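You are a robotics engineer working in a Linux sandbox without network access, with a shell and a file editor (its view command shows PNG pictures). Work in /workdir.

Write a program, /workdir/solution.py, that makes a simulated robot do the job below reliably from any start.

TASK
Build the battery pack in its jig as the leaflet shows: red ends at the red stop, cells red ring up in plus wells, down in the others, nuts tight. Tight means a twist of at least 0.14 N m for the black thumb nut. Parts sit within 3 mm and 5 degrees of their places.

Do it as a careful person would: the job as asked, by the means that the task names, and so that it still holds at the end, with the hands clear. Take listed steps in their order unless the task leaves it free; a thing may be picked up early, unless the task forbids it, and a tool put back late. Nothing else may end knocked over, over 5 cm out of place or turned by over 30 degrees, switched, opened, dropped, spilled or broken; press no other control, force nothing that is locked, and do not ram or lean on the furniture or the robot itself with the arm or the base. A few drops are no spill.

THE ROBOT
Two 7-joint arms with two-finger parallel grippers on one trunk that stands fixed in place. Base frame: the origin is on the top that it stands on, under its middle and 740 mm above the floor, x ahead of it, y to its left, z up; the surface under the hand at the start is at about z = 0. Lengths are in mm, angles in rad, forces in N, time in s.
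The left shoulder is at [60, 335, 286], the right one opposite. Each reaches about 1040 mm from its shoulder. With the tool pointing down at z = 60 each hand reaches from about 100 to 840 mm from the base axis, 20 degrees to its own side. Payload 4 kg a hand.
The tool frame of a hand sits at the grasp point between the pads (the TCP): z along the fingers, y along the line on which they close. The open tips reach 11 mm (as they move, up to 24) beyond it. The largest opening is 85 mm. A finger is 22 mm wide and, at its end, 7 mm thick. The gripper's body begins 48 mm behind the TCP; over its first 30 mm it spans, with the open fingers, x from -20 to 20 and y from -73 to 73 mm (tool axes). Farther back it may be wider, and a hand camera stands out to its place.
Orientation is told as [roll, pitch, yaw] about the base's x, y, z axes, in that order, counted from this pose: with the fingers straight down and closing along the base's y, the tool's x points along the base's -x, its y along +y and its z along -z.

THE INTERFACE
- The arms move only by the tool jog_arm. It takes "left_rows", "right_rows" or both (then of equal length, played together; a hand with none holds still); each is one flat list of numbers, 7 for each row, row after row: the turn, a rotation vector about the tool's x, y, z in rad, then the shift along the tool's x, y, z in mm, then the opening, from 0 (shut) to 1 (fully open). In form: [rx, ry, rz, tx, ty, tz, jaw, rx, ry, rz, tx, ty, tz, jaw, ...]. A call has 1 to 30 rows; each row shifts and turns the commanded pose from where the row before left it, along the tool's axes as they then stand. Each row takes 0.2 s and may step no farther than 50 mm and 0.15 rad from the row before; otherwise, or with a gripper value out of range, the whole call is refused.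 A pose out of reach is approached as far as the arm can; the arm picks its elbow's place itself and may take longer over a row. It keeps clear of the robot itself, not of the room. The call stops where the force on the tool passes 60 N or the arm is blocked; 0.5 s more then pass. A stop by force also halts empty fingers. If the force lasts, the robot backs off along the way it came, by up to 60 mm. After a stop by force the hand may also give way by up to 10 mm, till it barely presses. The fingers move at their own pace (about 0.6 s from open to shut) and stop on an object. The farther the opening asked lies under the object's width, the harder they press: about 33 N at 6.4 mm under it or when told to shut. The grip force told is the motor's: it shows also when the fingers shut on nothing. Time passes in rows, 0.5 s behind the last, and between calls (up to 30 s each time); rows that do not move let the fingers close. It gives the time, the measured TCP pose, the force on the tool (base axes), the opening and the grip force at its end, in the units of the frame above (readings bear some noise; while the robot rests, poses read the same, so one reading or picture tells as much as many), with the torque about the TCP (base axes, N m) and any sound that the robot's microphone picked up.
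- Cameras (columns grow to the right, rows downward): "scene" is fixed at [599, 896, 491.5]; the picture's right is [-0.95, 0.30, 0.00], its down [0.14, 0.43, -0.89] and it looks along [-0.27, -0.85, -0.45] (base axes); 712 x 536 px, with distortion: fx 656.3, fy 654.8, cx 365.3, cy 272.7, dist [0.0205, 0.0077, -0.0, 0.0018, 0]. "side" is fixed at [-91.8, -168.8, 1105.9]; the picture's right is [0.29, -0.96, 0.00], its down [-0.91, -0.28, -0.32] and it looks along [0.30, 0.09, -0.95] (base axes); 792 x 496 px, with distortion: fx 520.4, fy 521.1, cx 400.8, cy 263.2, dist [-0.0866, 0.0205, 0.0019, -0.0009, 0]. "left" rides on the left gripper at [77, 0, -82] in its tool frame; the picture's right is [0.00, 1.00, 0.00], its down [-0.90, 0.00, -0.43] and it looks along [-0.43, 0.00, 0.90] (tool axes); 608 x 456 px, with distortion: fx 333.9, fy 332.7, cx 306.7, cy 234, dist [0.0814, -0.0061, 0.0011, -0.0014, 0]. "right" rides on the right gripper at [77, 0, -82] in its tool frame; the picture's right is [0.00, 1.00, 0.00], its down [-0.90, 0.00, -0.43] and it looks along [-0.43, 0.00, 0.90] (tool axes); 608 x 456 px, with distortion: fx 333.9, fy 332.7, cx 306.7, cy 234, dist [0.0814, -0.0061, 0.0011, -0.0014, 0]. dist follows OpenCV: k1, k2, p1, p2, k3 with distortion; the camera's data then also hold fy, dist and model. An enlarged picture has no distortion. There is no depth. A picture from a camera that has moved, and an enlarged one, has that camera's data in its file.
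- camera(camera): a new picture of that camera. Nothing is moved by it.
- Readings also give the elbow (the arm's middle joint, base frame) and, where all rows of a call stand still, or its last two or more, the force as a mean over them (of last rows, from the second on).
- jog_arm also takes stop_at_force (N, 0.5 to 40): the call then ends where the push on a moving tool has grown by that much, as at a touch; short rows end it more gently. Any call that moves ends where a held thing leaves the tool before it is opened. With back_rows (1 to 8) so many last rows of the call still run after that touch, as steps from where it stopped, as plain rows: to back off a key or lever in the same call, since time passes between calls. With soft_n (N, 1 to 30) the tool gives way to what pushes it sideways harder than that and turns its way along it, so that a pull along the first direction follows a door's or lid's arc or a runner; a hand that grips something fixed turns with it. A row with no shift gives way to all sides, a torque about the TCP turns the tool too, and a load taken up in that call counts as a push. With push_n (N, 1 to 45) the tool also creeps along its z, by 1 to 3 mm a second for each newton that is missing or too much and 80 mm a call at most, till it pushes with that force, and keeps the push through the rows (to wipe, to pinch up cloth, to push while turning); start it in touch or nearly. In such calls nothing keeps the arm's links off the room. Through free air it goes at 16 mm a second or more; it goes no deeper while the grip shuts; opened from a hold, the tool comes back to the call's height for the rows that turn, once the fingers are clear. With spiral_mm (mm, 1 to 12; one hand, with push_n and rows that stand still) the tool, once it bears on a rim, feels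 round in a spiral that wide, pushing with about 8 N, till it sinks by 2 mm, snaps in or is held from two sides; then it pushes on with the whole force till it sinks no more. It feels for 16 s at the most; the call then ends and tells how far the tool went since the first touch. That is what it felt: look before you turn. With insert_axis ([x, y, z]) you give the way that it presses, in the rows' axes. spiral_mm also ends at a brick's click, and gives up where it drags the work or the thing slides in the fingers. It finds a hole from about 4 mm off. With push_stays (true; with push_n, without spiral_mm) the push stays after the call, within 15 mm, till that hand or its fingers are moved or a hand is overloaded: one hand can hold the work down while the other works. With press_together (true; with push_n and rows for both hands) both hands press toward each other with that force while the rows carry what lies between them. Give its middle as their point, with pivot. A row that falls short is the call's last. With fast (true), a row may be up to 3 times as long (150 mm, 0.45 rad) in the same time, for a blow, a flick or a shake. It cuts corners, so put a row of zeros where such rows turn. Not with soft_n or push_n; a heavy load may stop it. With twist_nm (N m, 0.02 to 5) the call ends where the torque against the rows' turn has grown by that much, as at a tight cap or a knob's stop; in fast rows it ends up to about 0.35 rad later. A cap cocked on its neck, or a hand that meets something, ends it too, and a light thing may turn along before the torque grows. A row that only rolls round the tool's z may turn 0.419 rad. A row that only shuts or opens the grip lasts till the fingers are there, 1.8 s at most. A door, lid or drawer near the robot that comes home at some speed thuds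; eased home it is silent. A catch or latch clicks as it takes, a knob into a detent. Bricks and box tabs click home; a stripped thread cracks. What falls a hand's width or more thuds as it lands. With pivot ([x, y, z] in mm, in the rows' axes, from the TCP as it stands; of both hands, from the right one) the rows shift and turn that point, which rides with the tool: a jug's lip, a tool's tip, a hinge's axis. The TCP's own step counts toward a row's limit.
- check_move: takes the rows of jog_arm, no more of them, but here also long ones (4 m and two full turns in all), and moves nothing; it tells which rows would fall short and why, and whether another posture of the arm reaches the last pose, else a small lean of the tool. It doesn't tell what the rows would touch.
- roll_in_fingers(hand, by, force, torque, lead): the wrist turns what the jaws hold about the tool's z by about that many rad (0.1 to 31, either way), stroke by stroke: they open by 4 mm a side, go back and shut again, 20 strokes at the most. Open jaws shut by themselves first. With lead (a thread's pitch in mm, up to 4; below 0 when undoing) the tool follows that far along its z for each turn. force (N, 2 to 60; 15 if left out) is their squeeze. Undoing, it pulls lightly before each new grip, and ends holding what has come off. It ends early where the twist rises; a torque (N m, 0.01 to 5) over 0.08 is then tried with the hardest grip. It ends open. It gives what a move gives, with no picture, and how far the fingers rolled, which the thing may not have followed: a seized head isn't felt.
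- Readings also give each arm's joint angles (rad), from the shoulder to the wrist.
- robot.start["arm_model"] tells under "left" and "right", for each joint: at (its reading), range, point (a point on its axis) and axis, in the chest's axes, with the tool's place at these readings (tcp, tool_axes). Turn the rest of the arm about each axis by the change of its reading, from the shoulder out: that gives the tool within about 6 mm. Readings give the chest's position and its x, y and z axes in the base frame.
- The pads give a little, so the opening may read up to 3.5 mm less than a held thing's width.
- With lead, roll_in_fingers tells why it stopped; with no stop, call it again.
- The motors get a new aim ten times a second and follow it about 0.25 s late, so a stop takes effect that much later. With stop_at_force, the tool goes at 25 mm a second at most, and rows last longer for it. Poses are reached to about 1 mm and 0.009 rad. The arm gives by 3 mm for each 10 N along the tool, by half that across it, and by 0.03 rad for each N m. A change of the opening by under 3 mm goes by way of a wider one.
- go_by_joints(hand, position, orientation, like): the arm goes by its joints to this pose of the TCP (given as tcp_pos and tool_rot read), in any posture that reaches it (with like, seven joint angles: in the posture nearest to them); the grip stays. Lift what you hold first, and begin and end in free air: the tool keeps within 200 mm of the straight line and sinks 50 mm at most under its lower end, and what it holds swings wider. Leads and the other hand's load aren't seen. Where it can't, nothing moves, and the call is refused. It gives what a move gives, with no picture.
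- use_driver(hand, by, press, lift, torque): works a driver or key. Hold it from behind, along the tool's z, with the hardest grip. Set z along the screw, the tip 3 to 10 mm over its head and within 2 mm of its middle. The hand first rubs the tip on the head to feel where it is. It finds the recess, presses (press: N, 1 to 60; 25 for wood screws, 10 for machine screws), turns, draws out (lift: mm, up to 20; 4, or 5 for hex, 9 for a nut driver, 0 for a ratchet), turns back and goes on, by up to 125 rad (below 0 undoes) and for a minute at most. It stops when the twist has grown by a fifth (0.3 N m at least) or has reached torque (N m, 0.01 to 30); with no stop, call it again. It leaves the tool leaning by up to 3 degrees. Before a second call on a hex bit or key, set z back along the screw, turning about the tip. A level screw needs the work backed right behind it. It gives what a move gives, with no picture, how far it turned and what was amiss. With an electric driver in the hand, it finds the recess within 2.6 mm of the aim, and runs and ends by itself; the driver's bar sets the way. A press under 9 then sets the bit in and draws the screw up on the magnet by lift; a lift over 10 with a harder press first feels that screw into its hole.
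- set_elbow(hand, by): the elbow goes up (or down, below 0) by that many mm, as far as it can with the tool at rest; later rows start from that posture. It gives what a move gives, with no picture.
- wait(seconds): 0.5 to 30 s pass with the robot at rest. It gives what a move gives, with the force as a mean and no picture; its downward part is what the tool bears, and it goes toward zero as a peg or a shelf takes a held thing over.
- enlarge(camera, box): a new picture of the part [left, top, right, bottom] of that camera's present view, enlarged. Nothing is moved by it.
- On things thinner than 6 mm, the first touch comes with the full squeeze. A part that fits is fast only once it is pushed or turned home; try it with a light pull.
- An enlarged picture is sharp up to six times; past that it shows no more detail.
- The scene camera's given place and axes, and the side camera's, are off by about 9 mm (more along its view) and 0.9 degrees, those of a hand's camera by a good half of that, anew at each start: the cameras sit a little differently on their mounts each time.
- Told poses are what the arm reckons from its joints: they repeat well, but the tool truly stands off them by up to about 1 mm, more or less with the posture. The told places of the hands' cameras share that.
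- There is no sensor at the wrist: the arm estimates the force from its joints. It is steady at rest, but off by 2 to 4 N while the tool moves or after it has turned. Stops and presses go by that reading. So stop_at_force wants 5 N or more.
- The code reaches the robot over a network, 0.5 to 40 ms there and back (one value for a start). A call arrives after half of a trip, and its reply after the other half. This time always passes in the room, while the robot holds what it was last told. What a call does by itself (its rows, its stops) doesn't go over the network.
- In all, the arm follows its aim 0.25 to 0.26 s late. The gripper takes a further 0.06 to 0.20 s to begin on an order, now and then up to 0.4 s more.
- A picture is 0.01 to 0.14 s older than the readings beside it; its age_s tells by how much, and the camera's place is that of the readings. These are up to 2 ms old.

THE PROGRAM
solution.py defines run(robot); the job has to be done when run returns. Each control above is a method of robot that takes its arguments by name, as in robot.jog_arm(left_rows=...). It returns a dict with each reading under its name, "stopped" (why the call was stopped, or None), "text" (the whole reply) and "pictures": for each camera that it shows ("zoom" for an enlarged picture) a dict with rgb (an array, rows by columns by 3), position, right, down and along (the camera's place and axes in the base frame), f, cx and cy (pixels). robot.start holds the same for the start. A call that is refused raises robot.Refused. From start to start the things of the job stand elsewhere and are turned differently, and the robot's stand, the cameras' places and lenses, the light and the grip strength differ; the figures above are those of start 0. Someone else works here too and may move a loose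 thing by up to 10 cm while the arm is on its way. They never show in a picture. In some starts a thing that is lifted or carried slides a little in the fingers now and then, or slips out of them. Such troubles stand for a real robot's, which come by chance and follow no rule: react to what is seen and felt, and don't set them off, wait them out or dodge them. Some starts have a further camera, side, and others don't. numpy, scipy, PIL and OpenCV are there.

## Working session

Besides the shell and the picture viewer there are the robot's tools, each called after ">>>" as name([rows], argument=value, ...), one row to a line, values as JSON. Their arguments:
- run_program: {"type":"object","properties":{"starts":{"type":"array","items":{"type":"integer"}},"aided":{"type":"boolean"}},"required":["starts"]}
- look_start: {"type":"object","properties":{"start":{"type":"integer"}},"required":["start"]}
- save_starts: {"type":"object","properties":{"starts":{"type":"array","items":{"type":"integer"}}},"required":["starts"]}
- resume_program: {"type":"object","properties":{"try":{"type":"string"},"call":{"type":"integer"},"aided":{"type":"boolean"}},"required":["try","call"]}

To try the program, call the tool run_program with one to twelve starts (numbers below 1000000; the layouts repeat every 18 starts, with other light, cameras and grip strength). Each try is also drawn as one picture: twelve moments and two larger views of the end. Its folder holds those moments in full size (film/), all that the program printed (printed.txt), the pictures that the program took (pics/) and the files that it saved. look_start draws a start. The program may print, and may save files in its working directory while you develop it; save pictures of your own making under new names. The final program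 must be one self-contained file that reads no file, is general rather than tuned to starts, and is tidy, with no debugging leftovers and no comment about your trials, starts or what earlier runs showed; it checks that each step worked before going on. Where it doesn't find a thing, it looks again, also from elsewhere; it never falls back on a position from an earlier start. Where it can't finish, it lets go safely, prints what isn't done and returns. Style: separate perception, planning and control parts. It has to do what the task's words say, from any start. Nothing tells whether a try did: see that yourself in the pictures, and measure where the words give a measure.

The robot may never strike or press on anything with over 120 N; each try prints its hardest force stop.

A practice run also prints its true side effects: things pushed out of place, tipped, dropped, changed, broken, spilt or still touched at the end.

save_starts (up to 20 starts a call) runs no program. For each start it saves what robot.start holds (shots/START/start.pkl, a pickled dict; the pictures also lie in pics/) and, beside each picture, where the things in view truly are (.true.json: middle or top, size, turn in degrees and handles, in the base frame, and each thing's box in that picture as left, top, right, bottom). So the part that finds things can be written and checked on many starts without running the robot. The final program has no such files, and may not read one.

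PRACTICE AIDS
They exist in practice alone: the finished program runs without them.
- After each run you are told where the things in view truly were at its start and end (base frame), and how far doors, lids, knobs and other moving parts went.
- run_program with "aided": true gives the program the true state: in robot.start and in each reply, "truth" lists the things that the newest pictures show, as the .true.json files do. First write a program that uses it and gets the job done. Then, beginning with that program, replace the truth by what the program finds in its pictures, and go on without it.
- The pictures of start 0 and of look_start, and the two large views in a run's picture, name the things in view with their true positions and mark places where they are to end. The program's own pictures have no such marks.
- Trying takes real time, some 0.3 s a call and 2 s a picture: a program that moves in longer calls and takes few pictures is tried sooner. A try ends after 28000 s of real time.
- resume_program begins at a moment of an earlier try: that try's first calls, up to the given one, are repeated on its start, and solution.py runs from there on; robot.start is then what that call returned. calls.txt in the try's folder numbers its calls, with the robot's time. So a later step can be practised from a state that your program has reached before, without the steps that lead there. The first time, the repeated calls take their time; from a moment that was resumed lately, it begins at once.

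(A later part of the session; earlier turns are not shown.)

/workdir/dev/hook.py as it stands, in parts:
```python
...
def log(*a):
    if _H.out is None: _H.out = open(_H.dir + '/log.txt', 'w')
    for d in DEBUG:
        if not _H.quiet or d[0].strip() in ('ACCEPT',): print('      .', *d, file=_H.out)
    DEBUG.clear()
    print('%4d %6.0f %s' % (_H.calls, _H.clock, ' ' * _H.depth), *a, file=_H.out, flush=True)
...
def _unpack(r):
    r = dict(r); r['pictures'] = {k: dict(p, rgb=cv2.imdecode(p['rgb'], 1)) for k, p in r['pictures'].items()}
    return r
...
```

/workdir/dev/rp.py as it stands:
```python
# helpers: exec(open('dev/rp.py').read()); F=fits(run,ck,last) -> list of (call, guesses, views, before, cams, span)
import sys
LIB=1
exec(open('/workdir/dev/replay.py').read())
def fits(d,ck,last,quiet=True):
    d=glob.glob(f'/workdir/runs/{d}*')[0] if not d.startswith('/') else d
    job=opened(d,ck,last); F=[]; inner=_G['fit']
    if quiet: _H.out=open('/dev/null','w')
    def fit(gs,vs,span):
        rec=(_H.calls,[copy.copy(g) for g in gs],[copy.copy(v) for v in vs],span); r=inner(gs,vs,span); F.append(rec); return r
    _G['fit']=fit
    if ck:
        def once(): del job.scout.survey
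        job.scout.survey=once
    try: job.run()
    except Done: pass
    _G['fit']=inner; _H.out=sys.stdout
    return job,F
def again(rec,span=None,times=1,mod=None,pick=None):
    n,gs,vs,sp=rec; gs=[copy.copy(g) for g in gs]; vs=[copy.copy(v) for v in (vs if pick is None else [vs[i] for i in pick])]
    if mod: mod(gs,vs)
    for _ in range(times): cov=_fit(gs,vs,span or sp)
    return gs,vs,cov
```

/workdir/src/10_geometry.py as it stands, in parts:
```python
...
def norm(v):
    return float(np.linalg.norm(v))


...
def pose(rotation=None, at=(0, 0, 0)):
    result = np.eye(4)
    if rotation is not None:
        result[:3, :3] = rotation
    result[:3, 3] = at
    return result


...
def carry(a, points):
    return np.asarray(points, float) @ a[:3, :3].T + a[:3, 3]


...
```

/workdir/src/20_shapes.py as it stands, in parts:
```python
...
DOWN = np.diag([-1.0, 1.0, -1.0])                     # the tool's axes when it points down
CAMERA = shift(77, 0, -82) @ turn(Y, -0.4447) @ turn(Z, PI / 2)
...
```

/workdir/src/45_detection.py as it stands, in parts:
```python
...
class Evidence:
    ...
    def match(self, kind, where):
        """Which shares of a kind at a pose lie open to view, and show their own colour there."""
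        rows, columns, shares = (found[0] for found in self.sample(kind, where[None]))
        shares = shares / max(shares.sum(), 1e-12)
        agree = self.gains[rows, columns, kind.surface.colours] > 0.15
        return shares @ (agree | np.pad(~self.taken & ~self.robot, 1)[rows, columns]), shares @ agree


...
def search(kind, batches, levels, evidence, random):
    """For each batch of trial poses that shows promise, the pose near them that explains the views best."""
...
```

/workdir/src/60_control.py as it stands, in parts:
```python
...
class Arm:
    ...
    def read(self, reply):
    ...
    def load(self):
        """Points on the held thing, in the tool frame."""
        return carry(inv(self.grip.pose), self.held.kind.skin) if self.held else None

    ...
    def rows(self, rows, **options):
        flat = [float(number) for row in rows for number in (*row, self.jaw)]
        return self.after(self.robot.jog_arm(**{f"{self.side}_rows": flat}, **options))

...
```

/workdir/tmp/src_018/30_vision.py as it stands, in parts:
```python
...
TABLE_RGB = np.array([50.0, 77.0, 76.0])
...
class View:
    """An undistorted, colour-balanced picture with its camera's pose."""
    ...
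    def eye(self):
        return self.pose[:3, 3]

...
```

```bash
cd /workdir; cat dev/odd.py; python3 dev/odd.py 022_start29 | cut -c1-220 | head -120
```

```text
# python3 dev/odd.py RUN : only the notable lines of a log
import sys,re,glob
for d in sorted(glob.glob(f'/workdir/runs/{sys.argv[1]}*')):
    print('==',d.split('/')[-1]); ctx=''; step=''; seq=[]
    def flush():
        global seq
        if seq: print('     ',' '.join(seq)); seq=[]
    for l in open(d+'/log.txt',errors='replace'):
        m=re.match(r' *(\d+) +(\d+) +(.*)',l)
        if not m:
            if not l.startswith('      .'): print(l.rstrip()[:200])
            continue
        c,t,s=m.groups(); w=s.split()[0] if s.split() else ''
        if w in('pick','insert','set_down','hand_over','tighten','find','look_at'):
            step=s; k=re.match(r'pick (?:\w+ )*(\w+)@.*\^(\d+) (.).*/(\d+) op',s)
            seq.append(f"{k[1]}{'^'+k[2] if int(k[2])>8 else ''}:{k[3]}{'/'+k[4] if int(k[4])>8 else ''}" if k else {'insert':'>','set_down':'DOWN','hand_over':'H','tighten':'T'}.get(w,w)); continue
        if w.startswith(('check_','sight_')): ctx=w; continue
        odd=w in('SETBACK','END','FAKE','BUG') or (w=='!' and 'changed by as much' not in s)
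        if w=='fit':
            sups=[float(x) for x in re.findall(r'sup ([\d.]+)',s)]; v=[[float(x) for x in q.split()] for q in re.findall(r'\[(.*?)\]',s)]
            odd=min(sups)<0.62 or any(max(map(abs,q[:3]))>3.5 for q in v)
        if w=='height':
            h=float(s.split()[3]); odd=abs(h-3.3*('nut' in step))>(0.5 if 'nut' in step else 1.3) or 'nut' in step
        if w=='->' and ctx=='sight_seat':
            q=re.findall(r'\[(.*?)\]',s); v=[float(x) for x in q[0].split()] if q else None
            odd=not v or max(abs(v[0]),abs(v[1]))>1.3 or (abs(v[2])>1.5 and 'nut' not in step)
        if odd:
            flush(); s=re.sub(r'; the commanded pose.*?(\{|$)',' ',s).replace('hand out of reach, approached as far as the arm can','')
            print(c,t,f'({ctx})' if w in('fit','->') else '',re.sub(r' +',' ',s)[:210],('| '+step[:70]) if w=='SETBACK' else '')
== 022_start29
1 1  ! jog_arm None {'left ': 'row 3 (row 3: joint 6 at its end (1 is at the shoulder); short by 17.0 mm and 0.0 rad)'} 
      find find frame:l DOWN case:r >
111 201 (sight_slot) fit sup 0.80/504 [ 0.1 -0.1 0. -2.4 -0.6 1.1] sup 0.84/219 [-1.3 -2. 0.1 0.6 0.2 0.6] cam [ 0.9 -0.4 3.8 5. 3.9 -13.4] 
124 214 (sight_seat) fit sup 0.97/588 [ 0.5 -0.1 0.3 -8.4 -7.8 4.4] sup 0.87/337 [-0.2 0.4 0.2 -1.6 -0.1 2.5] cam [ 0.3 -0.7 3.9 11.6 4.8 -24.2] 
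      cell:r > cell:r > cell:r > cell:l
266 389 (check_grip) fit sup 0.80/129 [-2.6 1.8 -4.3 -7.2 -5. -0.1] cam [ 0. 0. 0. 0. -0. -0.] 
      H
277 424 (sight_handover) fit sup 0.78/367 [-0.9 4.1 1.6 18.8 -0.1 8.8] cam [ 0.5 -0.4 -0.3 -8. -0.2 7.4] 
      >
300 454 (sight_slot) fit sup 0.93/301 [ 0.1 -0.3 0.4 -0.4 2.7 -0. ] sup 0.83/829 [ 0.3 0. 1.8 -1.4 -2.5 0.2] cam [ 0.8 1.4 3.6 9.5 -6.3 -25.5] 
      cell:l
327 490 (check_grip) fit sup 0.90/144 [ -2.8 1.5 -4.5 5.4 -30.2 0.3] cam [ 0. 0. 0. 0. -0. -0.] 
      H
332 504 (check_grip) fit sup 0.46/66 [ 0.9 -5.4 1.7 87.8 3.2 48.9] cam [-0. 0. -0. 0. -0. -0.] 
335 507 (sight_handover) fit sup 0.74/358 [ 1.4 4.6 -1.7 -9.3 -0.8 -22.7] cam [-0.2 -1.2 1. 3.5 -0.9 -1.5] 
      > cell:r H > frame:l > link:l/15
496 737 (check_grip) fit sup 0.76/106 [ -2.6 -3.2 -5.2 -84.3 169. 32.6] cam [-0. 0. 0. 0. 0. -0.] 
      >
512 779  height over seat 1.7 [-0.5 0.5 0.8] 
      link:l
523 791  SETBACK the cell link is not where it was | check_target < pick < fetch | pick cell link@[ 240.6 -207.     6.9]^6 left[ 239. -205.   32.]/6 op34
      link:l >
550 823 (sight_slot) fit sup 0.58/132 [ 0.3 0.1 0.2 -9.6 -0.7 14.7] sup 0.81/718 [-0. -0. -0.1 0.4 -0.1 0.1] cam [ 0.3 0.5 -0.1 1.4 -0.6 4.5] 
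555 838 (sight_slot) fit sup 0.54/119 [ 0.4 0.3 0.5 -12.1 -3.2 22.3] sup 0.79/674 [-0. -0. -0.1 0.1 0.2 1.1] cam [ 0.1 0. -0. 3. -1.4 4.1] 
556 856  height over seat 2.5 [0. 0.3 0. ] 
      link:r/30 >
608 925 (sight_seat) -> [-1.4 0.2 0. -4. 10. -3.3]  
      board:r
620 944  SETBACK the fingers did not shut on the balance board | grip < grip < pick < fetch | pick balance board@[ 195.8 -629.9   20.6]^2 right[ 195. -630.   40.]/2
      board:r
626 952 (check_target) fit sup 0.26/99 [ 0.2 -0.2 0. 0. 0. -0.1] cam [-0. 0. -0. -0. -0. 0.] 
629 956  SETBACK the balance board has to be taken in another way | pick < fetch | pick balance board@[ 195.6 -629.7   20.2]^0 right[ 203. -652.   37.]/0
      board:r
640 969  SETBACK the fingers met something on the way to the balance board | pick < fetch | pick balance board@[ 185.9 -635.    20.3]^0 right[ 186. -635.   42.]/0
      board:r/15 > cover:r > nut:l/15
727 1091 (check_target) fit sup 0.28/28 [ 1.7 -0.3 -0. 0. -0. -0. ] cam [-0. 0. 0. 0. 0. 0.] 
      DOWN nut:r >
788 1172  height over seat 3.0 [-0.3 0.3 -2.4] 
790 1236  ! roll_in_fingers None {'fingers rolled': 15.01} 
791 1304  ! roll_in_fingers None {'fingers rolled': 15.01} 
      nut^119:l
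803 1315  SETBACK the thumb nut lies otherwise than it seemed | renewed < pick < fetch | pick thumb nut@[278.3  -7.1   7.3]^119 left[279.  -3.  30.]/1 op42
      nut:l >
837 1367  height over seat 5.2 [-0.9 0. 1.5] 
847 1380 (sight_slot) fit sup 0.77/120 [-0. -0.1 0.2 1.9 3.5 0.5] sup 0.34/274 [ 0. 1.4 0.3 -0.5 -0.2 0.4] cam [-0. -0.6 -0.6 -0.2 0.9 -1.6] 
847 1380  SETBACK the thumb nut is not seen clearly over its place | sight_slot < align < insert < deliver | insert left[ 363. -227.  137.]/2 op28 the nut at the white end
      >
856 1405 (check_grip) fit sup 0.81/65 [ -4. 3.7 1.8 338.8 173.6 -8.7] cam [ 0. 0. -0. 0. -0. -0.] 
856 1405  SETBACK the thumb nut has slid in the fingers | insert < deliver | insert left[ 362. -227.  144.]/1 op28 the nut at the white end
      DOWN nut:l >
901 1478 (sight_slot) fit sup 0.87/141 [-0.1 0.2 -0.2 4.8 -0.5 -0.1] sup 0.27/326 [ 0.3 1.2 1.8 -0.3 1.4 2.6] cam [ 1. -0.3 0.1 4.2 -2.7 -1.4] 
901 1478  SETBACK the thumb nut is not seen clearly over its place | sight_slot < align < insert < deliver | insert left[ 360. -226.  140.]/2 op28 the nut at the white end
      DOWN nut:l >
942 1534 (sight_slot) fit sup 0.85/153 [ 0. 0.1 -0.1 0.6 -0.7 -0.1] sup 0.21/135 [ 1.3 1.1 0.3 -0.3 -0.1 13. ] cam [-0. 0.1 0. -0.4 0.1 0.1] 
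942 1534  SETBACK the thumb nut is not seen clearly over its place | sight_slot < align < insert < deliver | insert left[ 359. -228.  138.]/1 op28 the nut at the white end
      >
955 1557 (sight_slot) fit sup 0.77/133 [ 0.1 -0.1 0.1 -2.6 -2.1 0.1] sup 0.29/355 [ 0.4 1. 1.3 0.2 -0.7 13.1] cam [ 0.7 0.2 0.5 2.7 -2.3 1.5] 
955 1557  SETBACK the thumb nut is not seen clearly over its place | sight_slot < align < insert < deliver | insert left[ 361. -225.  138.]/1 op28 the nut at the white end
      >
967 1585 (sight_slot) fit sup 0.78/126 [-0. -0.2 0.3 -5.3 -3.2 0. ] sup 0.22/179 [-0.1 0.5 0.1 -0. 0. -1.3] cam [-0.1 -0.1 0.2 -0.5 -0.4 0.7] 
967 1585  SETBACK the thumb nut is not seen clearly over its place | sight_slot < align < insert < deliver | insert left[ 359. -228.  138.]/1 op28 the nut at the white end
      >
978 1603 (sight_slot) fit sup 0.85/141 [ 0. -0.1 0.1 -2.5 -0.6 0. ] sup 0.30/242 [0.3 0.5 2. 0.7 1.2 3.9] cam [-0.3 0.4 0.1 0.1 -1.5 0.7] 
978 1603  SETBACK the thumb nut is not seen clearly over its place | sight_slot < align < insert < deliver | insert left[ 360. -227.  138.]/1 op28 the nut at the white end
      DOWN nut:r >
1009 1651  ! go_by_joints stopped (right hand): the held thing left the tool } 
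1009 1651  SETBACK the thumb nut slipped from the right hand | after < swing_to < <genexpr> < travel < insert < deliver | insert right[ 357. -224.  139.]/0 op28 the nut at the white end
      find nut:l >
1049 1714 (sight_slot) fit sup 0.84/163 [-0.3 -0. -0.4 1.2 0.7 -0. ] sup 0.22/270 [ 0.2 0.6 -0.4 0. -0. 13.8] cam [-1.4 -0.1 0.3 0.7 -0.2 -0.5] 
1049 1714  SETBACK the thumb nut is not seen clearly over its place | sight_slot < align < insert < deliver | insert left[ 360. -223.  139.]/1 op28 the nut at the white end
      >
1059 1735 (sight_slot) fit sup 0.75/124 [ 0. -0.1 0.1 -1.5 -2.1 0. ] sup 0.31/292 [ 0.3 1. 3.3 1. 0.4 -3.6] cam [ 0.3 -0.5 0.2 -0.9 -1.3 1.7] 
1059 1735  SETBACK the thumb nut is not seen clearly over its place | sight_slot < align < insert < deliver | insert left[ 360. -227.  139.]/1 op28 the nut at the white end
      >
1072 1760 (sight_slot) fit sup 0.76/126 [-0.1 -0. 0.1 1.2 0. -0. ] sup 0.26/301 [-0. -0.2 0.6 -0.2 -0.2 4.1] cam [-0.1 -0.1 0.3 1.4 -0.2 2. ] 
1072 1760  SETBACK the thumb nut is not seen clearly over its place | sight_slot < align < insert < deliver | insert left[ 357. -228.  139.]/1 op28 the nut at the white end
      DOWN nut:l
1104 1806 (check_grip) fit sup 0.76/72 [ -3.6 -1.9 -2.1 12.5 -19.3 0.3] cam [ 0. 0. 0. 0. 0. -0.] 
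      >
1114 1824 (sight_slot) fit sup 0.83/148 [ 0. -0. -0. -3.2 -0.9 -0. ] sup 0.51/433 [ 0.4 0.4 1.1 -0.2 -0.7 -0.7] cam [ 0.3 -1.1 -0.8 -2.6 0.4 -0.2] 
1119 1829 (sight_slot) fit sup 0.78/141 [-0. 0. -0. 0.9 0.7 0. ] sup 0.41/383 [-0.3 0.4 1.5 0.4 -1.8 -1.5] cam [-0.3 0.7 -0.5 0.3 2.2 -1.3] 
1119 1829  SETBACK the thumb nut is not seen clearly over its place | sight_slot < align < insert < deliver | insert left[ 358. -221.  139.]/1 op28 the nut at the white end
      >
1130 1859 (sight_slot) fit sup 0.81/128 [-0.2 -0.1 0.2 1.8 5. 0. ] sup 0.21/220 [ 0.8 -0. -1.6 0.1 0. 4.2] cam [ 0. -0.4 -2.5 -5.7 -4.4 -2.6] 
1130 1859  SETBACK the thumb nut is not seen clearly over its place | sight_slot < align < insert < deliver | insert left[ 358. -228.  140.]/1 op28 the nut at the white end
      DOWN
1145 1885  END ['the nut at the white end', 'tightening the nut at the red end', 'tightening the nut at the white end'] cpu 323 
```

View /workdir/runs/022_start29/film.png

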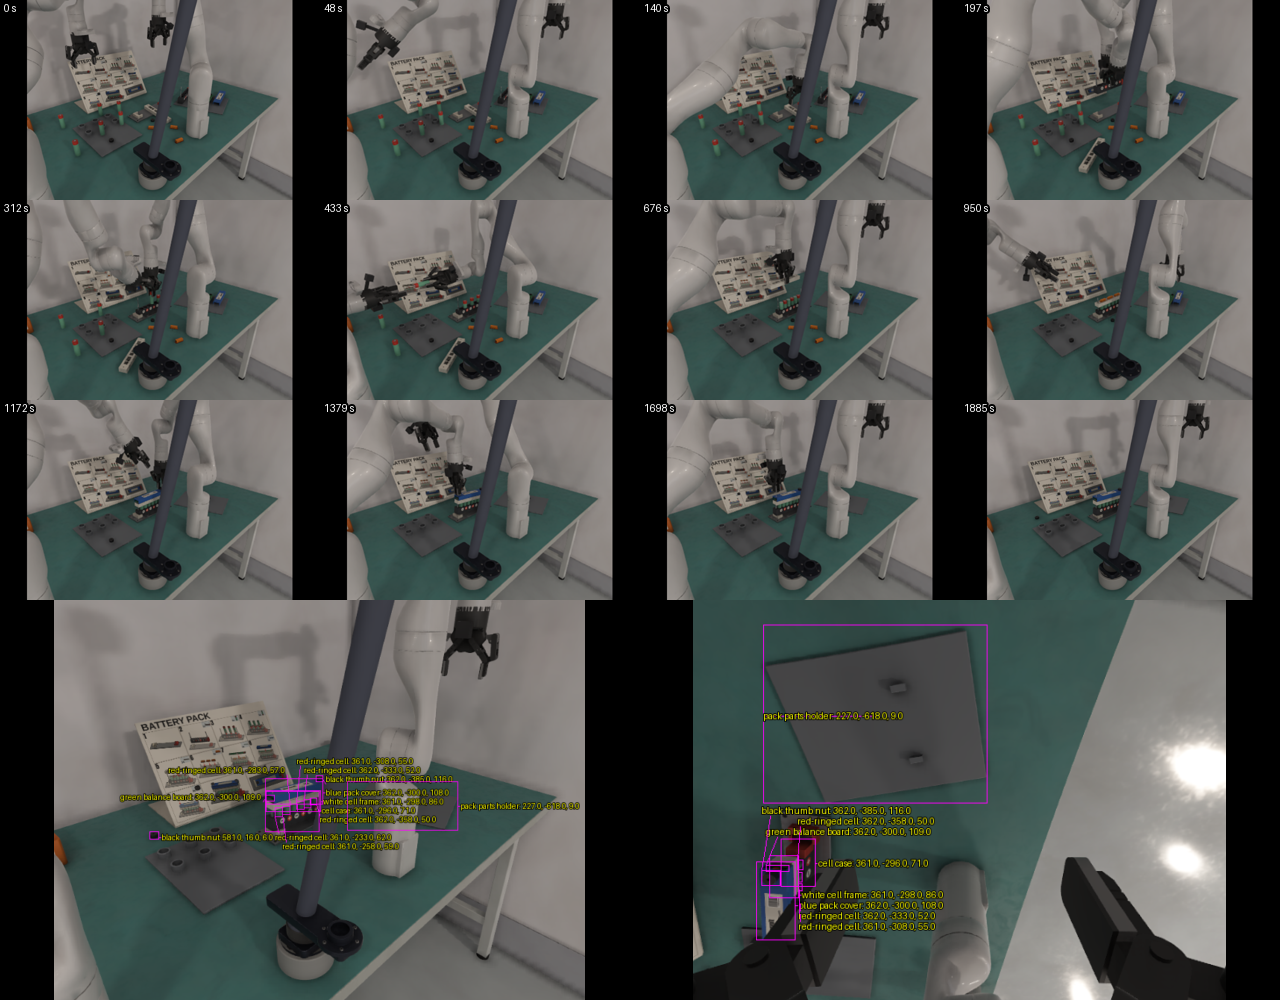

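```bash
cd /workdir; awk '$1>=786 && $1<=857' runs/022_start29/log.txt | cut -c1-200; sed -n 815,850p runs/022_start29/calls.txt | cut -c1-260; cat dev/ov.py; ls runs/022_start29 | grep "^o08[0-5]"
```

```text
 787   1167      fit sup 0.98/157 [-0.   0.2 -0.3  3.7  6.2  0.3] sup 0.81/462 [-0.5  0.3  0.7 -0.5  0.5  1.4] cam [  2.4   0.9   0.1  -6.5 -10.4 -13.1]
 787   1167   lower right the nut at the red end False
 788   1172      ! jog_arm stopped in row 10 (right hand): the force on the tool changed by as much as was asked; the commanded pose now lies on the row's line, as far along as the tool got {}
 788   1172      height over seat 3.0 [-0.3  0.3 -2.4]
 790   1236     ! roll_in_fingers None {'fingers rolled': 15.01}
 791   1304     ! roll_in_fingers None {'fingers rolled': 15.01}
 796   1309   check_seat right,left the nut at the red end
 796   1309    sight_seat right,left the nut at the red end
 799   1310       fit sup 0.94/102 [-1.4 -1.3 -0.2  8.  18.5  0. ] sup 0.95/500 [-1.2 -1.4  1.2  0.2 -2.4  0.2] cam [ 2.   1.1  1.4 -1.7 -6.4 -9. ]
 799   1310       -> [ -0.2   0.   -0.1 -21.4   7.3  -0.2] 
 799   1310  pick thumb nut@[278.3  -7.1   7.3]^119 left[279.  -3.  30.]/1 op42
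 800   1314   check_target left thumb nut@[278.3  -7.1   7.3]^119
 803   1315      fit sup 0.87/80 [  0.    0.2  -0.  -32.7   4.4  55. ] cam [-0. -0.  0. -0.  0. -0.]
 803   1315      -> thumb nut@[276.8  -5.3  11. ]^0
 803   1315  SETBACK the thumb nut lies otherwise than it seemed | renewed < pick < fetch
 803   1315  pick thumb nut@[276.8  -5.3  11. ]^0 left[277.  -5.  32.]/0 op42
 804   1317   check_target left thumb nut@[276.8  -5.3  11. ]^0
 807   1318      fit sup 0.91/94 [ 0.  -0.1 -0.1  0.2  0.3 13.2] cam [-0.   0.   0.1 -0.1 -0.1 -0. ]
 807   1318      -> thumb nut@[276.7  -5.4  11. ]^0
 808   1320   check_again left thumb nut@[276.7  -5.4  11. ]^0 
 810   1321      fit sup 0.86/196 [ -0.   -0.2  -0.    0.5   0.2 -40.7] cam [-0.3  0.4  0.   0.6  0.6 -0.3]
 810   1321      -> thumb nut@[277.2  -6.1  11. ]^0
 814   1326      shut 19.6 of 20.0
 817   1330   check_grip left
 819   1330      fit sup 0.91/89 [ 1.2 -2.4 -1.5 27.8  4.8  0.3] cam [-0.  0.  0.  0.  0. -0.]
 819   1330  insert left[ 363. -227.  137.]/2 op28 the nut at the white end
 821   1347   post_observer left[ 363. -227.  137.]/2 op28 the nut at the white end
 822   1352      -> right 
 822   1352   check_grip left
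 824   1353      fit sup 0.93/90 [ -1.2   0.4  -1.2  -1.7 -14.5   0. ] cam [ 0. -0.  0. -0. -0. -0.]
 825   1354   sight_slot left right the nut at the white end
 830   1356      fit sup 0.79/128 [-0.   0.3 -0.3  4.2 -1.  -0. ] sup 0.83/632 [ 0.  -0.  -0.  -0.7  0.2  0.6] cam [-0.8  1.2 -0.  -1.5 -1.2  2.6]
 831   1360   sight_slot left right the nut at the white end
 835   1361      fit sup 0.79/130 [ 0.   0.1 -0.1  0.9 -1.5 -0. ] sup 0.86/610 [ 0.   0.  -0.1 -0.2 -0.   0.6] cam [-0.4  0.9 -0.3 -1.3  0.1  2.5]
 836   1365   lower left the nut at the white end False
 837   1367      ! jog_arm stopped in row 10 (left hand): the force on the tool changed by as much as was asked; the commanded pose now lies on the row's line, as far along as the tool got {}
 837   1367      height over seat 5.2 [-0.9  0.   1.5]
 838   1368   sight_slot left right the nut at the white end
 842   1369      fit sup 0.84/98 [ -0.2   1.1  -1.1  79.4 -10.4  -1.9] sup 0.82/636 [ 0.   0.   0.   0.5 -0.4  0.3] cam [ 0.   0.2 -0.1  2.3  1.1  0.7]
 842   1369      -> None 9s
 843   1379   sight_slot left right the nut at the white end
 847   1380      fit sup 0.77/120 [-0.  -0.1  0.2  1.9  3.5  0.5] sup 0.34/274 [ 0.   1.4  0.3 -0.5 -0.2  0.4] cam [-0.  -0.6 -0.6 -0.2  0.9 -1.6]
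 847   1380  SETBACK the thumb nut is not seen clearly over its place | sight_slot < align < insert < deliver
 848   1384  insert left[ 362. -227.  144.]/1 op28 the nut at the white end
 850   1391   post_observer left[ 362. -227.  144.]/1 op28 the nut at the white end
 854   1404      -> right 
 854   1404   check_grip left
 856   1405      fit sup 0.81/65 [ -4.    3.7   1.8 338.8 173.6  -8.7] cam [ 0.  0. -0.  0. -0. -0.]
 856   1405  SETBACK the thumb nut has slid in the fingers | insert < deliver
815 1327.7 s jog_arm
816 1328.4 s jog_arm
817 1329.5 s jog_arm
818 1330.5 s wait
819 1330.5 s enlarge
820 1338.6 s go_by_joints
821 1347.2 s go_by_joints
822 1352.2 s go_by_joints
823 1353.2 s wait
824 1353.2 s enlarge
825 1354.1 s jog_arm
826 1355.1 s wait
827 1355.1 s enlarge
828 1355.2 s enlarge
829 1356.2 s wait
830 1356.2 s enlarge
831 1359.8 s jog_arm
832 1360.8 s wait
833 1360.8 s enlarge
834 1360.8 s enlarge
835 1360.9 s enlarge
836 1364.7 s jog_arm
837 1367.1 s jog_arm
838 1368.1 s jog_arm
839 1369.1 s wait
840 1369.1 s enlarge
841 1369.1 s enlarge
842 1369.2 s enlarge
843 1378.8 s jog_arm
844 1379.8 s wait
845 1379.8 s enlarge
846 1379.8 s enlarge
847 1379.9 s enlarge
848 1383.5 s jog_arm
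849 1388.7 s go_by_joints
850 1391.0 s go_by_joints
# python3 dev/ov.py RUN call call ... : stack overlays into tmp/a.png
import sys,glob,cv2,numpy as np
d=sys.argv[1] if sys.argv[1][0]=='/' else glob.glob(f'/workdir/runs/{sys.argv[1]}*')[0]
tiles=[]
for c in sys.argv[2:]:
    c,*which=c.split(':')
    im=cv2.imread(sorted(glob.glob(f'{d}/o{int(c):04d}_*.jpg'))[0]); n=round(im.shape[1]/608); w=im.shape[1]//n
    for k in (map(int,which[0]) if which else range(n)):
        t=cv2.resize(im[:,k*w:(k+1)*w],(608,454)); cv2.putText(t,f'{c}:{k}',(4,16),0,.55,(0,0,255),2); tiles.append(t)
cols=3 if len(tiles)!=4 else 2; cols=min(cols,len(tiles))
tiles+=[tiles[0]*0]*(-len(tiles)%cols)
M=np.vstack([np.hstack(tiles[i:i+cols]) for i in range(0,len(tiles),cols)])
if M.shape[1]>1500: M=cv2.resize(M,None,fx=.8,fy=.8,interpolation=cv2.INTER_AREA)
cv2.imwrite('/workdir/tmp/a.png',M)
o0803_check_target.jpg
o0807_check_target.jpg
o0810_check_again.jpg
o0819_check_grip.jpg
o0824_check_grip.jpg
o0830_sight_slot.jpg
o0835_sight_slot.jpg
o0842_sight_slot.jpg
o0847_sight_slot.jpg
o0856_check_grip.jpg
```

```bash
cd /workdir; python3 dev/ov.py 022_start29 835 842 847; python3 - <<'E'
import pickle,numpy as np
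f=open('/workdir/runs/022_start29/calls.pkl','rb')
while True:
    n,name,k,r=pickle.load(f)
    if n>850: break
    if n>=831 and not isinstance(r,str) and name!='enlarge':
        kk={a:(np.round(np.reshape(b,(-1,7)),2).tolist()[:1]+[len(b)//7] if 'rows' in a else b) for a,b in k.items()}
        print(n,name,kk); print('     ',r['left_tcp_pos'] if 'left_tcp_pos' in r else '',r.get('left_tool_rot'),r.get('left_force'),r.get('left_moment'),r.get('left_gripper_width'),r.get('left_gripper_force'),r.get('stopped'))
E
```

```text
831 jog_arm {'left_rows': [[-0.0, -0.01, 0.0, -0.32, 0.77, 10.7, 0.0], 2], 'stop_at_force': 10}
      [360.8, -226.1, 146.1] [0.023, -0.038, 1.534] [0.3, -0.1, 0.6] [-0.19, 0.14, 0.08] 19.6 26.4 None
832 wait {'seconds': 0.5}
      [361.2, -226.7, 146.6] [0.023, -0.037, 1.534] [0.4, 0.5, 0.7] [-0.29, 0.12, -0.04] 19.6 26.7 None
836 jog_arm {'left_rows': [[0.01, -0.0, -0.0, -0.97, 0.25, 0.07, 0.0], 1], 'stop_at_force': 10}
      [360.8, -226.4, 146.8] [0.016, -0.042, 1.534] [-0.2, -0.3, -0.5] [0.11, -0.07, 0.27] 19.6 26.8 None
837 jog_arm {'left_rows': [[0.0, 0.0, 0.0, 0.06, -0.02, 1.46, 0.0], 11], 'stop_at_force': 8}
      [361.0, -226.3, 139.1] [0.014, -0.042, 1.536] [-0.9, 0.0, 1.5] [0.06, -0.32, -0.28] 19.6 26.3 stopped in row 10 (left hand): the force on the tool changed by as much as was asked; the commanded pose now lies on the row's line, as far along as the tool got
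838 jog_arm {'left_rows': [[-0.0, 0.0, 0.0, -0.69, 0.28, -5.11, 0.0], 2]}
      [359.3, -226.5, 143.9] [0.019, -0.035, 1.534] [0.6, -5.6, -9.7] [-0.06, -0.1, -0.22] 18.5 26.8 None
839 wait {'seconds': 0.5}
      [359.3, -226.5, 144.1] [0.019, -0.035, 1.534] [0.4, -5.6, -9.6] [-0.08, -0.19, -0.22] 18.5 26.2 None
843 jog_arm {'left_rows': [[0.0, 0.02, 0.0, 1.28, -0.03, -6.29, 0.0], 2], 'stop_at_force': 10}
      [360.8, -227.3, 159.8] [0.018, 0.004, 1.532] [0.4, -0.4, -3.4] [0.12, -0.06, -0.08] 18.5 26.8 None
844 wait {'seconds': 0.5}
      [360.7, -227.6, 160.4] [0.018, 0.004, 1.532] [0.1, -0.1, -3.0] [0.1, -0.1, 0.08] 18.5 27.1 None
848 jog_arm {'left_rows': [[0.0, 0.0, 0.0, 0.06, 0.0, -13.25, 0.0], 1], 'stop_at_force': 25}
      [360.7, -228.5, 173.8] [0.018, 0.004, 1.532] [1.0, 1.0, -5.3] [-0.15, 0.17, -0.11] 18.5 26.4 None
849 go_by_joints {'hand': 'right', 'position': [117.39438929278035, -654.9260205099934, 400.04836630157786], 'like': [-1.3998917248491354, 0.03708781857983956, -0.0, 1.5234616682578177, 7.078419498843818e-05, 1.5810199616038065, 0.00348493965209156], 'orientation': [0.0, 0.0, 1.7453292519943295]}
      [360.8, -228.3, 174.0] [0.018, 0.005, 1.532] [0.8, 1.4, -4.4] [-0.28, 0.18, -0.02] 18.5 27.1 None
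850 go_by_joints {'hand': 'left', 'position': [361.3828533954892, -227.33340845275052, 181.7214819588398], 'like': [1.0660493130071416, 0.8759889037970476, 0.0, 0.9002049597757162, -0.014246027483382254, 1.356939080760551, -0.011151660063368242], 'orientation': [0.014052869993806949, 0.008368874883587285, 2.0897629720353796]}
      [361.4, -227.3, 182.4] [0.016, 0.007, 2.085] [0.6, 2.5, -1.0] [-0.1, 0.17, 0.17] 18.5 26.4 None
```

View /workdir/tmp/a.png

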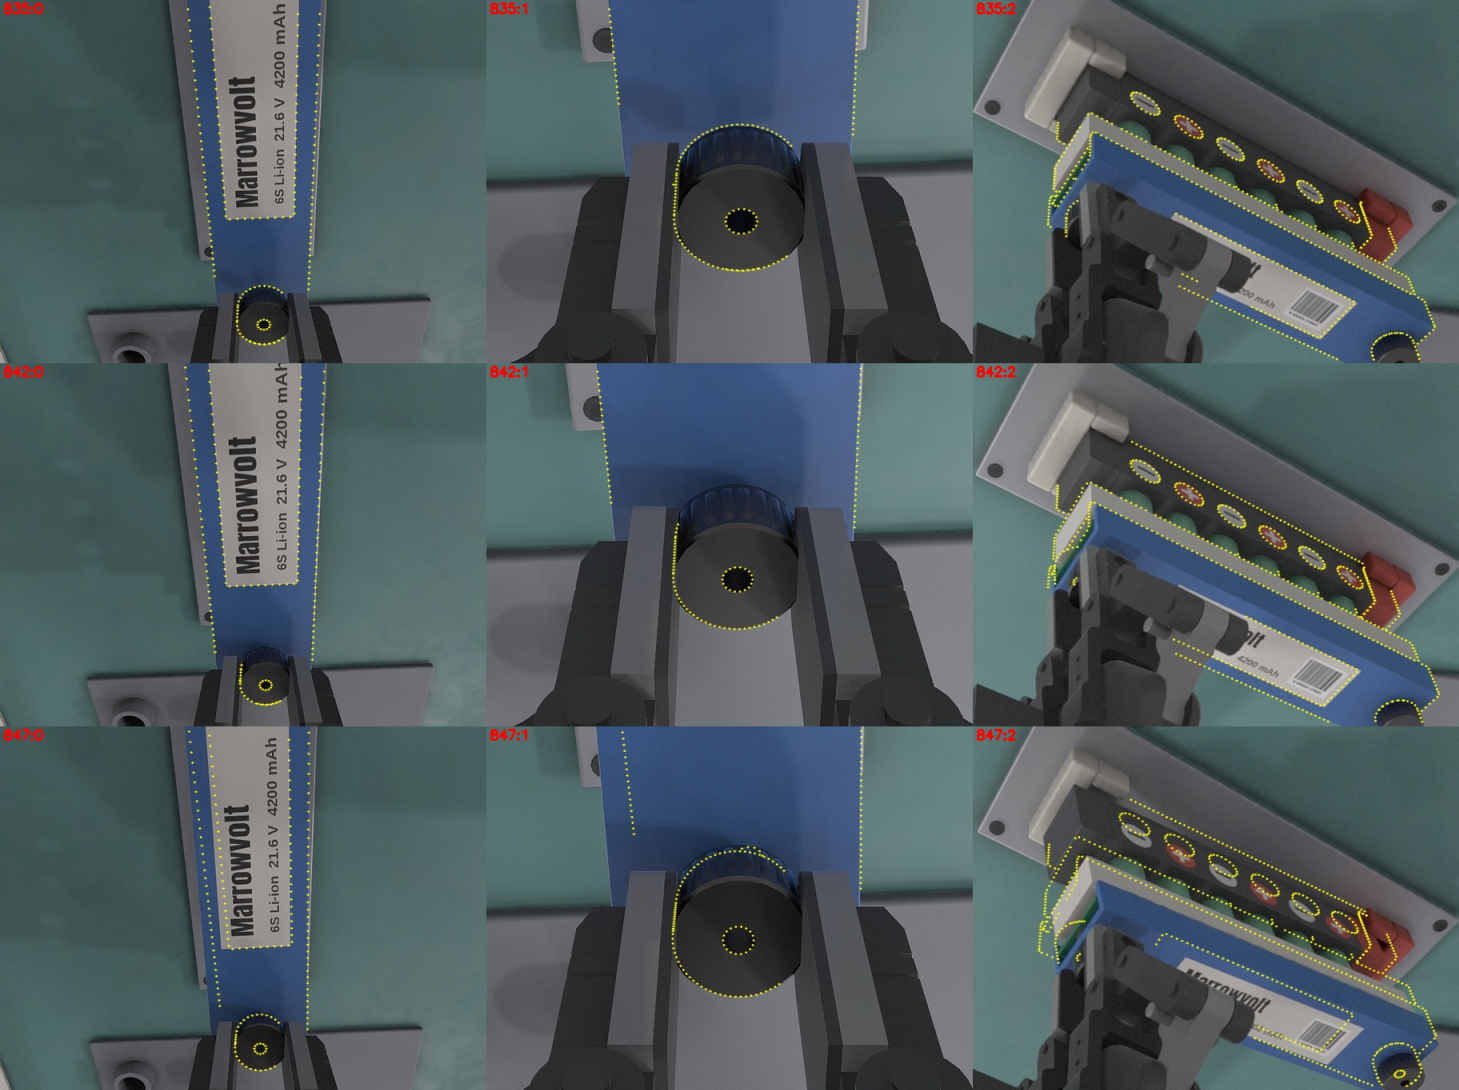

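```bash
cd /workdir; cat > tmp/n1.py <<'E'
import glob,re,pickle,numpy as np,sys
for d in sorted(glob.glob('runs/0[12]*')):
    try: L=open(d+'/log.txt',errors='replace').read().split('\n')
    except: continue
    want={}
    for i,l in enumerate(L):
        m=re.match(r' *(\d+) +\d+ +lower (\w+) (.*) (True|False)',l)
        if m and (sys.argv[1] in m[3]):
            h=next((x for x in L[i+1:i+8] if 'height over seat' in x),None)
            if h: want[int(m[1])+1]=(m[2],m[3],m[4],h.split('seat')[1])
    if not want: continue
    try: f=open(d+'/calls.pkl','rb')
    except: continue
    prev={}
    while True:
        try: n,name,k,r=pickle.load(f)
        except Exception: break
        if isinstance(r,str): continue
        if n in want:
            s=want[n][0]; rows=np.reshape(k[s+'_rows'],(-1,7)); st=re.search(r'row (\d+)',r['stopped'] or '')
            print(d[5:],n,s,want[n][1][-12:],want[n][2],'rows',len(rows),'%.2f'%np.linalg.norm(rows[0,3:6]),'stop',st and st[1],'went %.1f'%(prev[s][2]-r[s+'_tcp_pos'][2]),want[n][3],'dt %.1f'%(r['clock']-prev['t']))
        for s in('left','right'):
            if s+'_tcp_pos' in r: prev[s]=r[s+'_tcp_pos']
        prev['t']=r.get('clock',prev.get('t'))
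E
python3 tmp/n1.py nut; grep -n "THREAD\|NUT_TORQUES" src/*.py | head -20; sed -n '/^class Slot/,$p' src/20_shapes.py src/40_world.py | head -70
```

```text
015_start0 714 right  the red end False rows 11 1.38 stop 11 went 9.8  1.3 [ 1.1 -0.2  0.9] dt 2.9
015_start0 758 right he white end False rows 11 1.42 stop 10 went 9.1  2.4 [1.  1.5 0.4] dt 2.6
015_start2 697 right  the red end False rows 10 1.46 stop 10 went 9.6  0.8 [0.5 0.4 1.1] dt 4.0
015_start2 871 left he white end False rows 10 1.49 stop 10 went 8.1  2.7 [-1.5  0.4 -0.5] dt 2.4
016_start19 832 right  the red end False rows 11 1.40 stop 11 went 8.2  3.4 [0.8 0.4 0.3] dt 7.0
016_start19 938 right he white end False rows 11 1.39 stop 9 went 7.6  4.0 [-0.2  1.3  1.6] dt 4.2
016_start24 775 left  the red end False rows 10 1.48 stop 10 went 7.8  3.2 [-0.9  0.1  0.3] dt 2.7
016_start24 867 left he white end False rows 11 1.39 stop 9 went 8.9  2.6 [-1.3  0.4  1.2] dt 2.4
017_start27 832 left  the red end False rows 11 1.39 stop 9 went 9.7  1.8 [-1.   0.7  0.8] dt 6.7
017_start34 871 left  the red end False rows 11 1.38 stop 11 went 10.1  1.4 [ 0.6  2.4 -0.2] dt 8.7
017_start34 980 left he white end False rows 11 1.45 stop 8 went 7.6  4.6 [-1.1  1.2  2.8] dt 2.2
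018_start21 853 right  the red end False rows 10 1.42 stop 10 went 7.6  3.5 [-0.9  0.   1.3] dt 2.4
018_start21 925 right he white end False rows 10 1.50 stop 10 went 7.9  3.5 [-1.5 -0.7  0.6] dt 4.8
018_start22 733 right  the red end False rows 10 1.44 stop 10 went 7.8  3.5 [1.  0.8 2.4] dt 2.6
018_start22 807 left he white end False rows 10 1.49 stop 9 went 8.0  3.8 [-1.5 -0.4 -0.3] dt 2.3
021_start23 746 left  the red end False rows 10 1.49 stop 10 went 7.9  3.9 [0.4 0.8 0.7] dt 2.5
021_start23 827 left he white end False rows 10 1.46 stop 10 went 7.8  3.6 [-0.5  0.4 -1.1] dt 4.2
021_start25 822 right  the red end False rows 11 1.37 stop 10 went 8.3  3.3 [ 0.1 -0.8 -1. ] dt 4.0
021_start25 867 right he white end False rows 11 1.41 stop 10 went 8.7  3.3 [-0.9  1.5  0.7] dt 4.7
022_start26 700 right  the red end False rows 10 1.46 stop 9 went 8.0  3.5 [ 0.2  0.7 -0.3] dt 2.4
022_start26 777 right he white end False rows 10 1.44 stop 10 went 7.7  3.6 [0.8 0.2 1. ] dt 2.5
022_start28 723 right  the red end False rows 10 1.44 stop 7 went 7.8  3.5 [ 0.  -1.3  2.4] dt 1.9
022_start28 796 left he white end False rows 11 1.44 stop 10 went 8.6  3.9 [0.  0.7 0.6] dt 6.8
022_start29 788 right  the red end False rows 11 1.41 stop 10 went 9.3  3.0 [-0.3  0.3 -2.4] dt 5.0
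022_start29 837 left he white end False rows 11 1.46 stop 10 went 7.7  5.2 [-0.9  0.   1.5] dt 2.4
022_start30 724 right  the red end False rows 10 1.42 stop 10 went 7.7  3.4 [ 1.5 -0.6 -0.2] dt 2.5
022_start30 799 right he white end False rows 10 1.41 stop 10 went 7.9  3.1 [ 0.6  0.1 -2. ] dt 2.6
src/20_shapes.py:137:THREAD_PITCH, THREAD_LENGTH = 0.7, 3.9                # a nut first sits this far over its seat
src/20_shapes.py:138:THREAD_ANGLE = 2 * PI * THREAD_LENGTH / THREAD_PITCH
src/20_shapes.py:139:NUT_TORQUES = (0.2, 0.2, 0.2, 0.2, 0.18, 0.16)        # N m, asked in turn, as the pads may slip; 0.14 is tight
src/20_shapes.py:231:        return math.hypot(x, y) < 2.3 and -2.5 < z < 2.2 + THREAD_LENGTH * (self.kind is NUT) and turned < 0.085
src/60_control.py:130:                                                      lead=math.copysign(THREAD_PITCH, by)))
src/68_handler.py:159:        seated = self.seated_tool(arm, slot)[2, 3] + THREAD_LENGTH * (slot.kind is NUT)
src/68_handler.py:202:            rolled, resists = arm.roll(THREAD_ANGLE / 2 - 2.5, 0.06)
src/68_handler.py:206:        slot.thing.pose = shift(0, 0, THREAD_LENGTH * (1 - slot.screwed / THREAD_ANGLE)) @ slot.thing.pose
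src/68_handler.py:261:        for torque in NUT_TORQUES:
src/68_handler.py:267:        jammed = tight and slot.screwed < THREAD_ANGLE / 4
class Slot:
    """A place in the pack: the seat in its base's frame, and the height over it at which the part first may touch."""
    name: str
    kind: Kind
    seat: np.ndarray
    entry: float
    base: Kind = CASE
    thing: "Thing" = None
    screwed: float = None            # how far a nut has been turned on this post; None while none may be on the thread

    def holds(self, offset):
        """Whether a part that lies so far off the seat sits in it."""
        turned = arc(offset[2, 2]) if self.kind.round else min(
            norm(vector_of(offset @ twin)) for twin in self.kind.twins)
        x, y, z = carry(offset, self.kind.middle) - self.kind.middle
        return math.hypot(x, y) < 2.3 and -2.5 < z < 2.2 + THREAD_LENGTH * (self.kind is NUT) and turned < 0.085


def leaflet_steps():
    """The pack's places in the leaflet's order. The red ends lie toward +x."""
    return ([Slot("the case in the jig", CASE, shift(0, 0, JIG_FLOOR), 16, JIG)]
            + [Slot(f"a cell, ring up, in well {k + 1}", CELL, shift(WELL_X[k], 0, 4), 32) for k in (0, 2, 4)]
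            + [Slot(f"a cell, ring down, in well {k + 1}", CELL, shift(WELL_X[k], 0, 74.5) @ turn(X, PI), 32)
               for k in (1, 3, 5)]
            + [Slot("the frame", FRAME, shift(0, 0, 59.6), 48)]
            + [Slot(f"link {k + 1}", LINK, shift(x, 0, 74.5), 6) for k, x in enumerate(POCKET_X)]
            + [Slot("the balance board", BOARD, shift(0, 0, 88.3), 19.7),
               Slot("the cover", COVER, shift(0, 0, 81.5), 14.7)]
            + [Slot(f"the nut at the {end} end", NUT, shift(x, 0, 101.2), 7.5)
               for end, x in (("red", POST_X), ("white", -POST_X))])
# =============================================================================
# Perception: what is where on the table
# =============================================================================

@dataclass(eq=False)
class Thing:
    kind: Kind
    pose: np.ndarray
    state: str = "loose"             # or "held", or "seated"

    @property
    def middle(self):
        return carry(self.pose, self.kind.middle)

    @property
    def skin(self):
        return carry(self.pose, self.kind.skin)


def fence(points):
    """The convex outline of points, as rows of inward normal and offset."""
    corners = cv2.convexHull(np.asarray(points, np.float32)[:, :2].copy())[:, 0].astype(float)
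    normals = unit(np.roll(corners, -1, 0) - corners)[:, ::-1] * [-1, 1]
    return np.c_[normals, -(normals * corners).sum(1)]


def depth_in(outline, points):
    return (points[..., :2] @ outline[:, :2].T + outline[:, 2]).min(-1)


def in_sight(camera, points, screen=None):
    """Which points on the table a hand's camera at that pose shows well."""
    local, ways = carry(inv(camera), points), points - camera[:3, 3]
    ranges = np.linalg.norm(ways, axis=1)
    good = (np.abs(local[:, :2]) * CAMERA_FOCAL < local[:, 2:] * (CAMERA_SIZE / 2 - 45)).all(1)
    good &= -ways[:, 2] > 0.68 * ranges
    if screen is not None:
        good[good] = screen.cast(camera[:3, 3], unit(ways[good]), 8.0)[0] > ranges[good] - 45
    return good
```

```bash
cd /workdir; cat > tmp/n2.py <<'E'
exec(open('dev/rp.py').read())
f=open('runs/022_start29/calls.pkl','rb'); last={}; D=[]
while True:
    try: n,name,k,r=pickle.load(f)
    except EOFError: break
    if isinstance(r,str): continue
    if name=='enlarge':
        s=k['camera']; p=r['pictures']['zoom']
        v=View(_unpack(r)['pictures']['zoom'],TABLE_RGB,np.eye(4),None) if 0 else None
        cam=np.array(p['position'])
        if s in last and last[s][0]=='wait':
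            T=last[s][1]; d=cam-carry(T,CAMERA[:3,3]); D.append(d)
            if 820<n<850: print(n,s,d.round(2),[q for q in r if 'tcp' in q],r.get(s+'_tcp_pos'),T[:3,3])
    else:
        for s in('left','right'):
            if s+'_tcp_pos' in r: last[s]=(name,pose(Rotation.from_euler("xyz", r[s+"_tool_rot"]).as_matrix() @ DOWN, r[s+"_tcp_pos"]))
D=np.array(D); print(len(D),D.mean(0),D.std(0),np.abs(D).max(0))
E
python3 tmp/n2.py
```

```text
824 left [ 0.38  0.5  -1.17] [] None [ 362.6 -227.3  174.8]
827 left [-0.09  0.29 -0.97] [] None [ 362.9 -227.9  167.5]
828 left [-0.09  0.29 -0.97] [] None [ 362.9 -227.9  167.5]
830 right [ 0.54 -0.03  0.42] [] None [ 457.  -169.4  366.2]
833 left [-0.24  0.5  -1.07] [] None [ 361.2 -226.7  146.6]
834 left [-0.24  0.5  -1.07] [] None [ 361.2 -226.7  146.6]
835 right [ 0.54 -0.13  0.42] [] None [ 457.  -169.4  366.2]
840 left [ 0.28  0.53 -0.84] [] None [ 359.3 -226.5  144.1]
841 left [ 0.28  0.53 -0.84] [] None [ 359.3 -226.5  144.1]
842 right [ 0.64 -0.13  0.32] [] None [ 457.  -169.4  366.2]
845 left [-0.    0.37 -1.09] [] None [ 360.7 -227.6  160.4]
846 left [-0.    0.37 -1.09] [] None [ 360.7 -227.6  160.4]
847 right [ 0.54 -0.13  0.42] [] None [ 457.  -169.4  366.2]
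332 [ 0.24 -0.14 -0.4 ] [0.42 0.58 0.7 ] [1.1  1.95 1.52]
```

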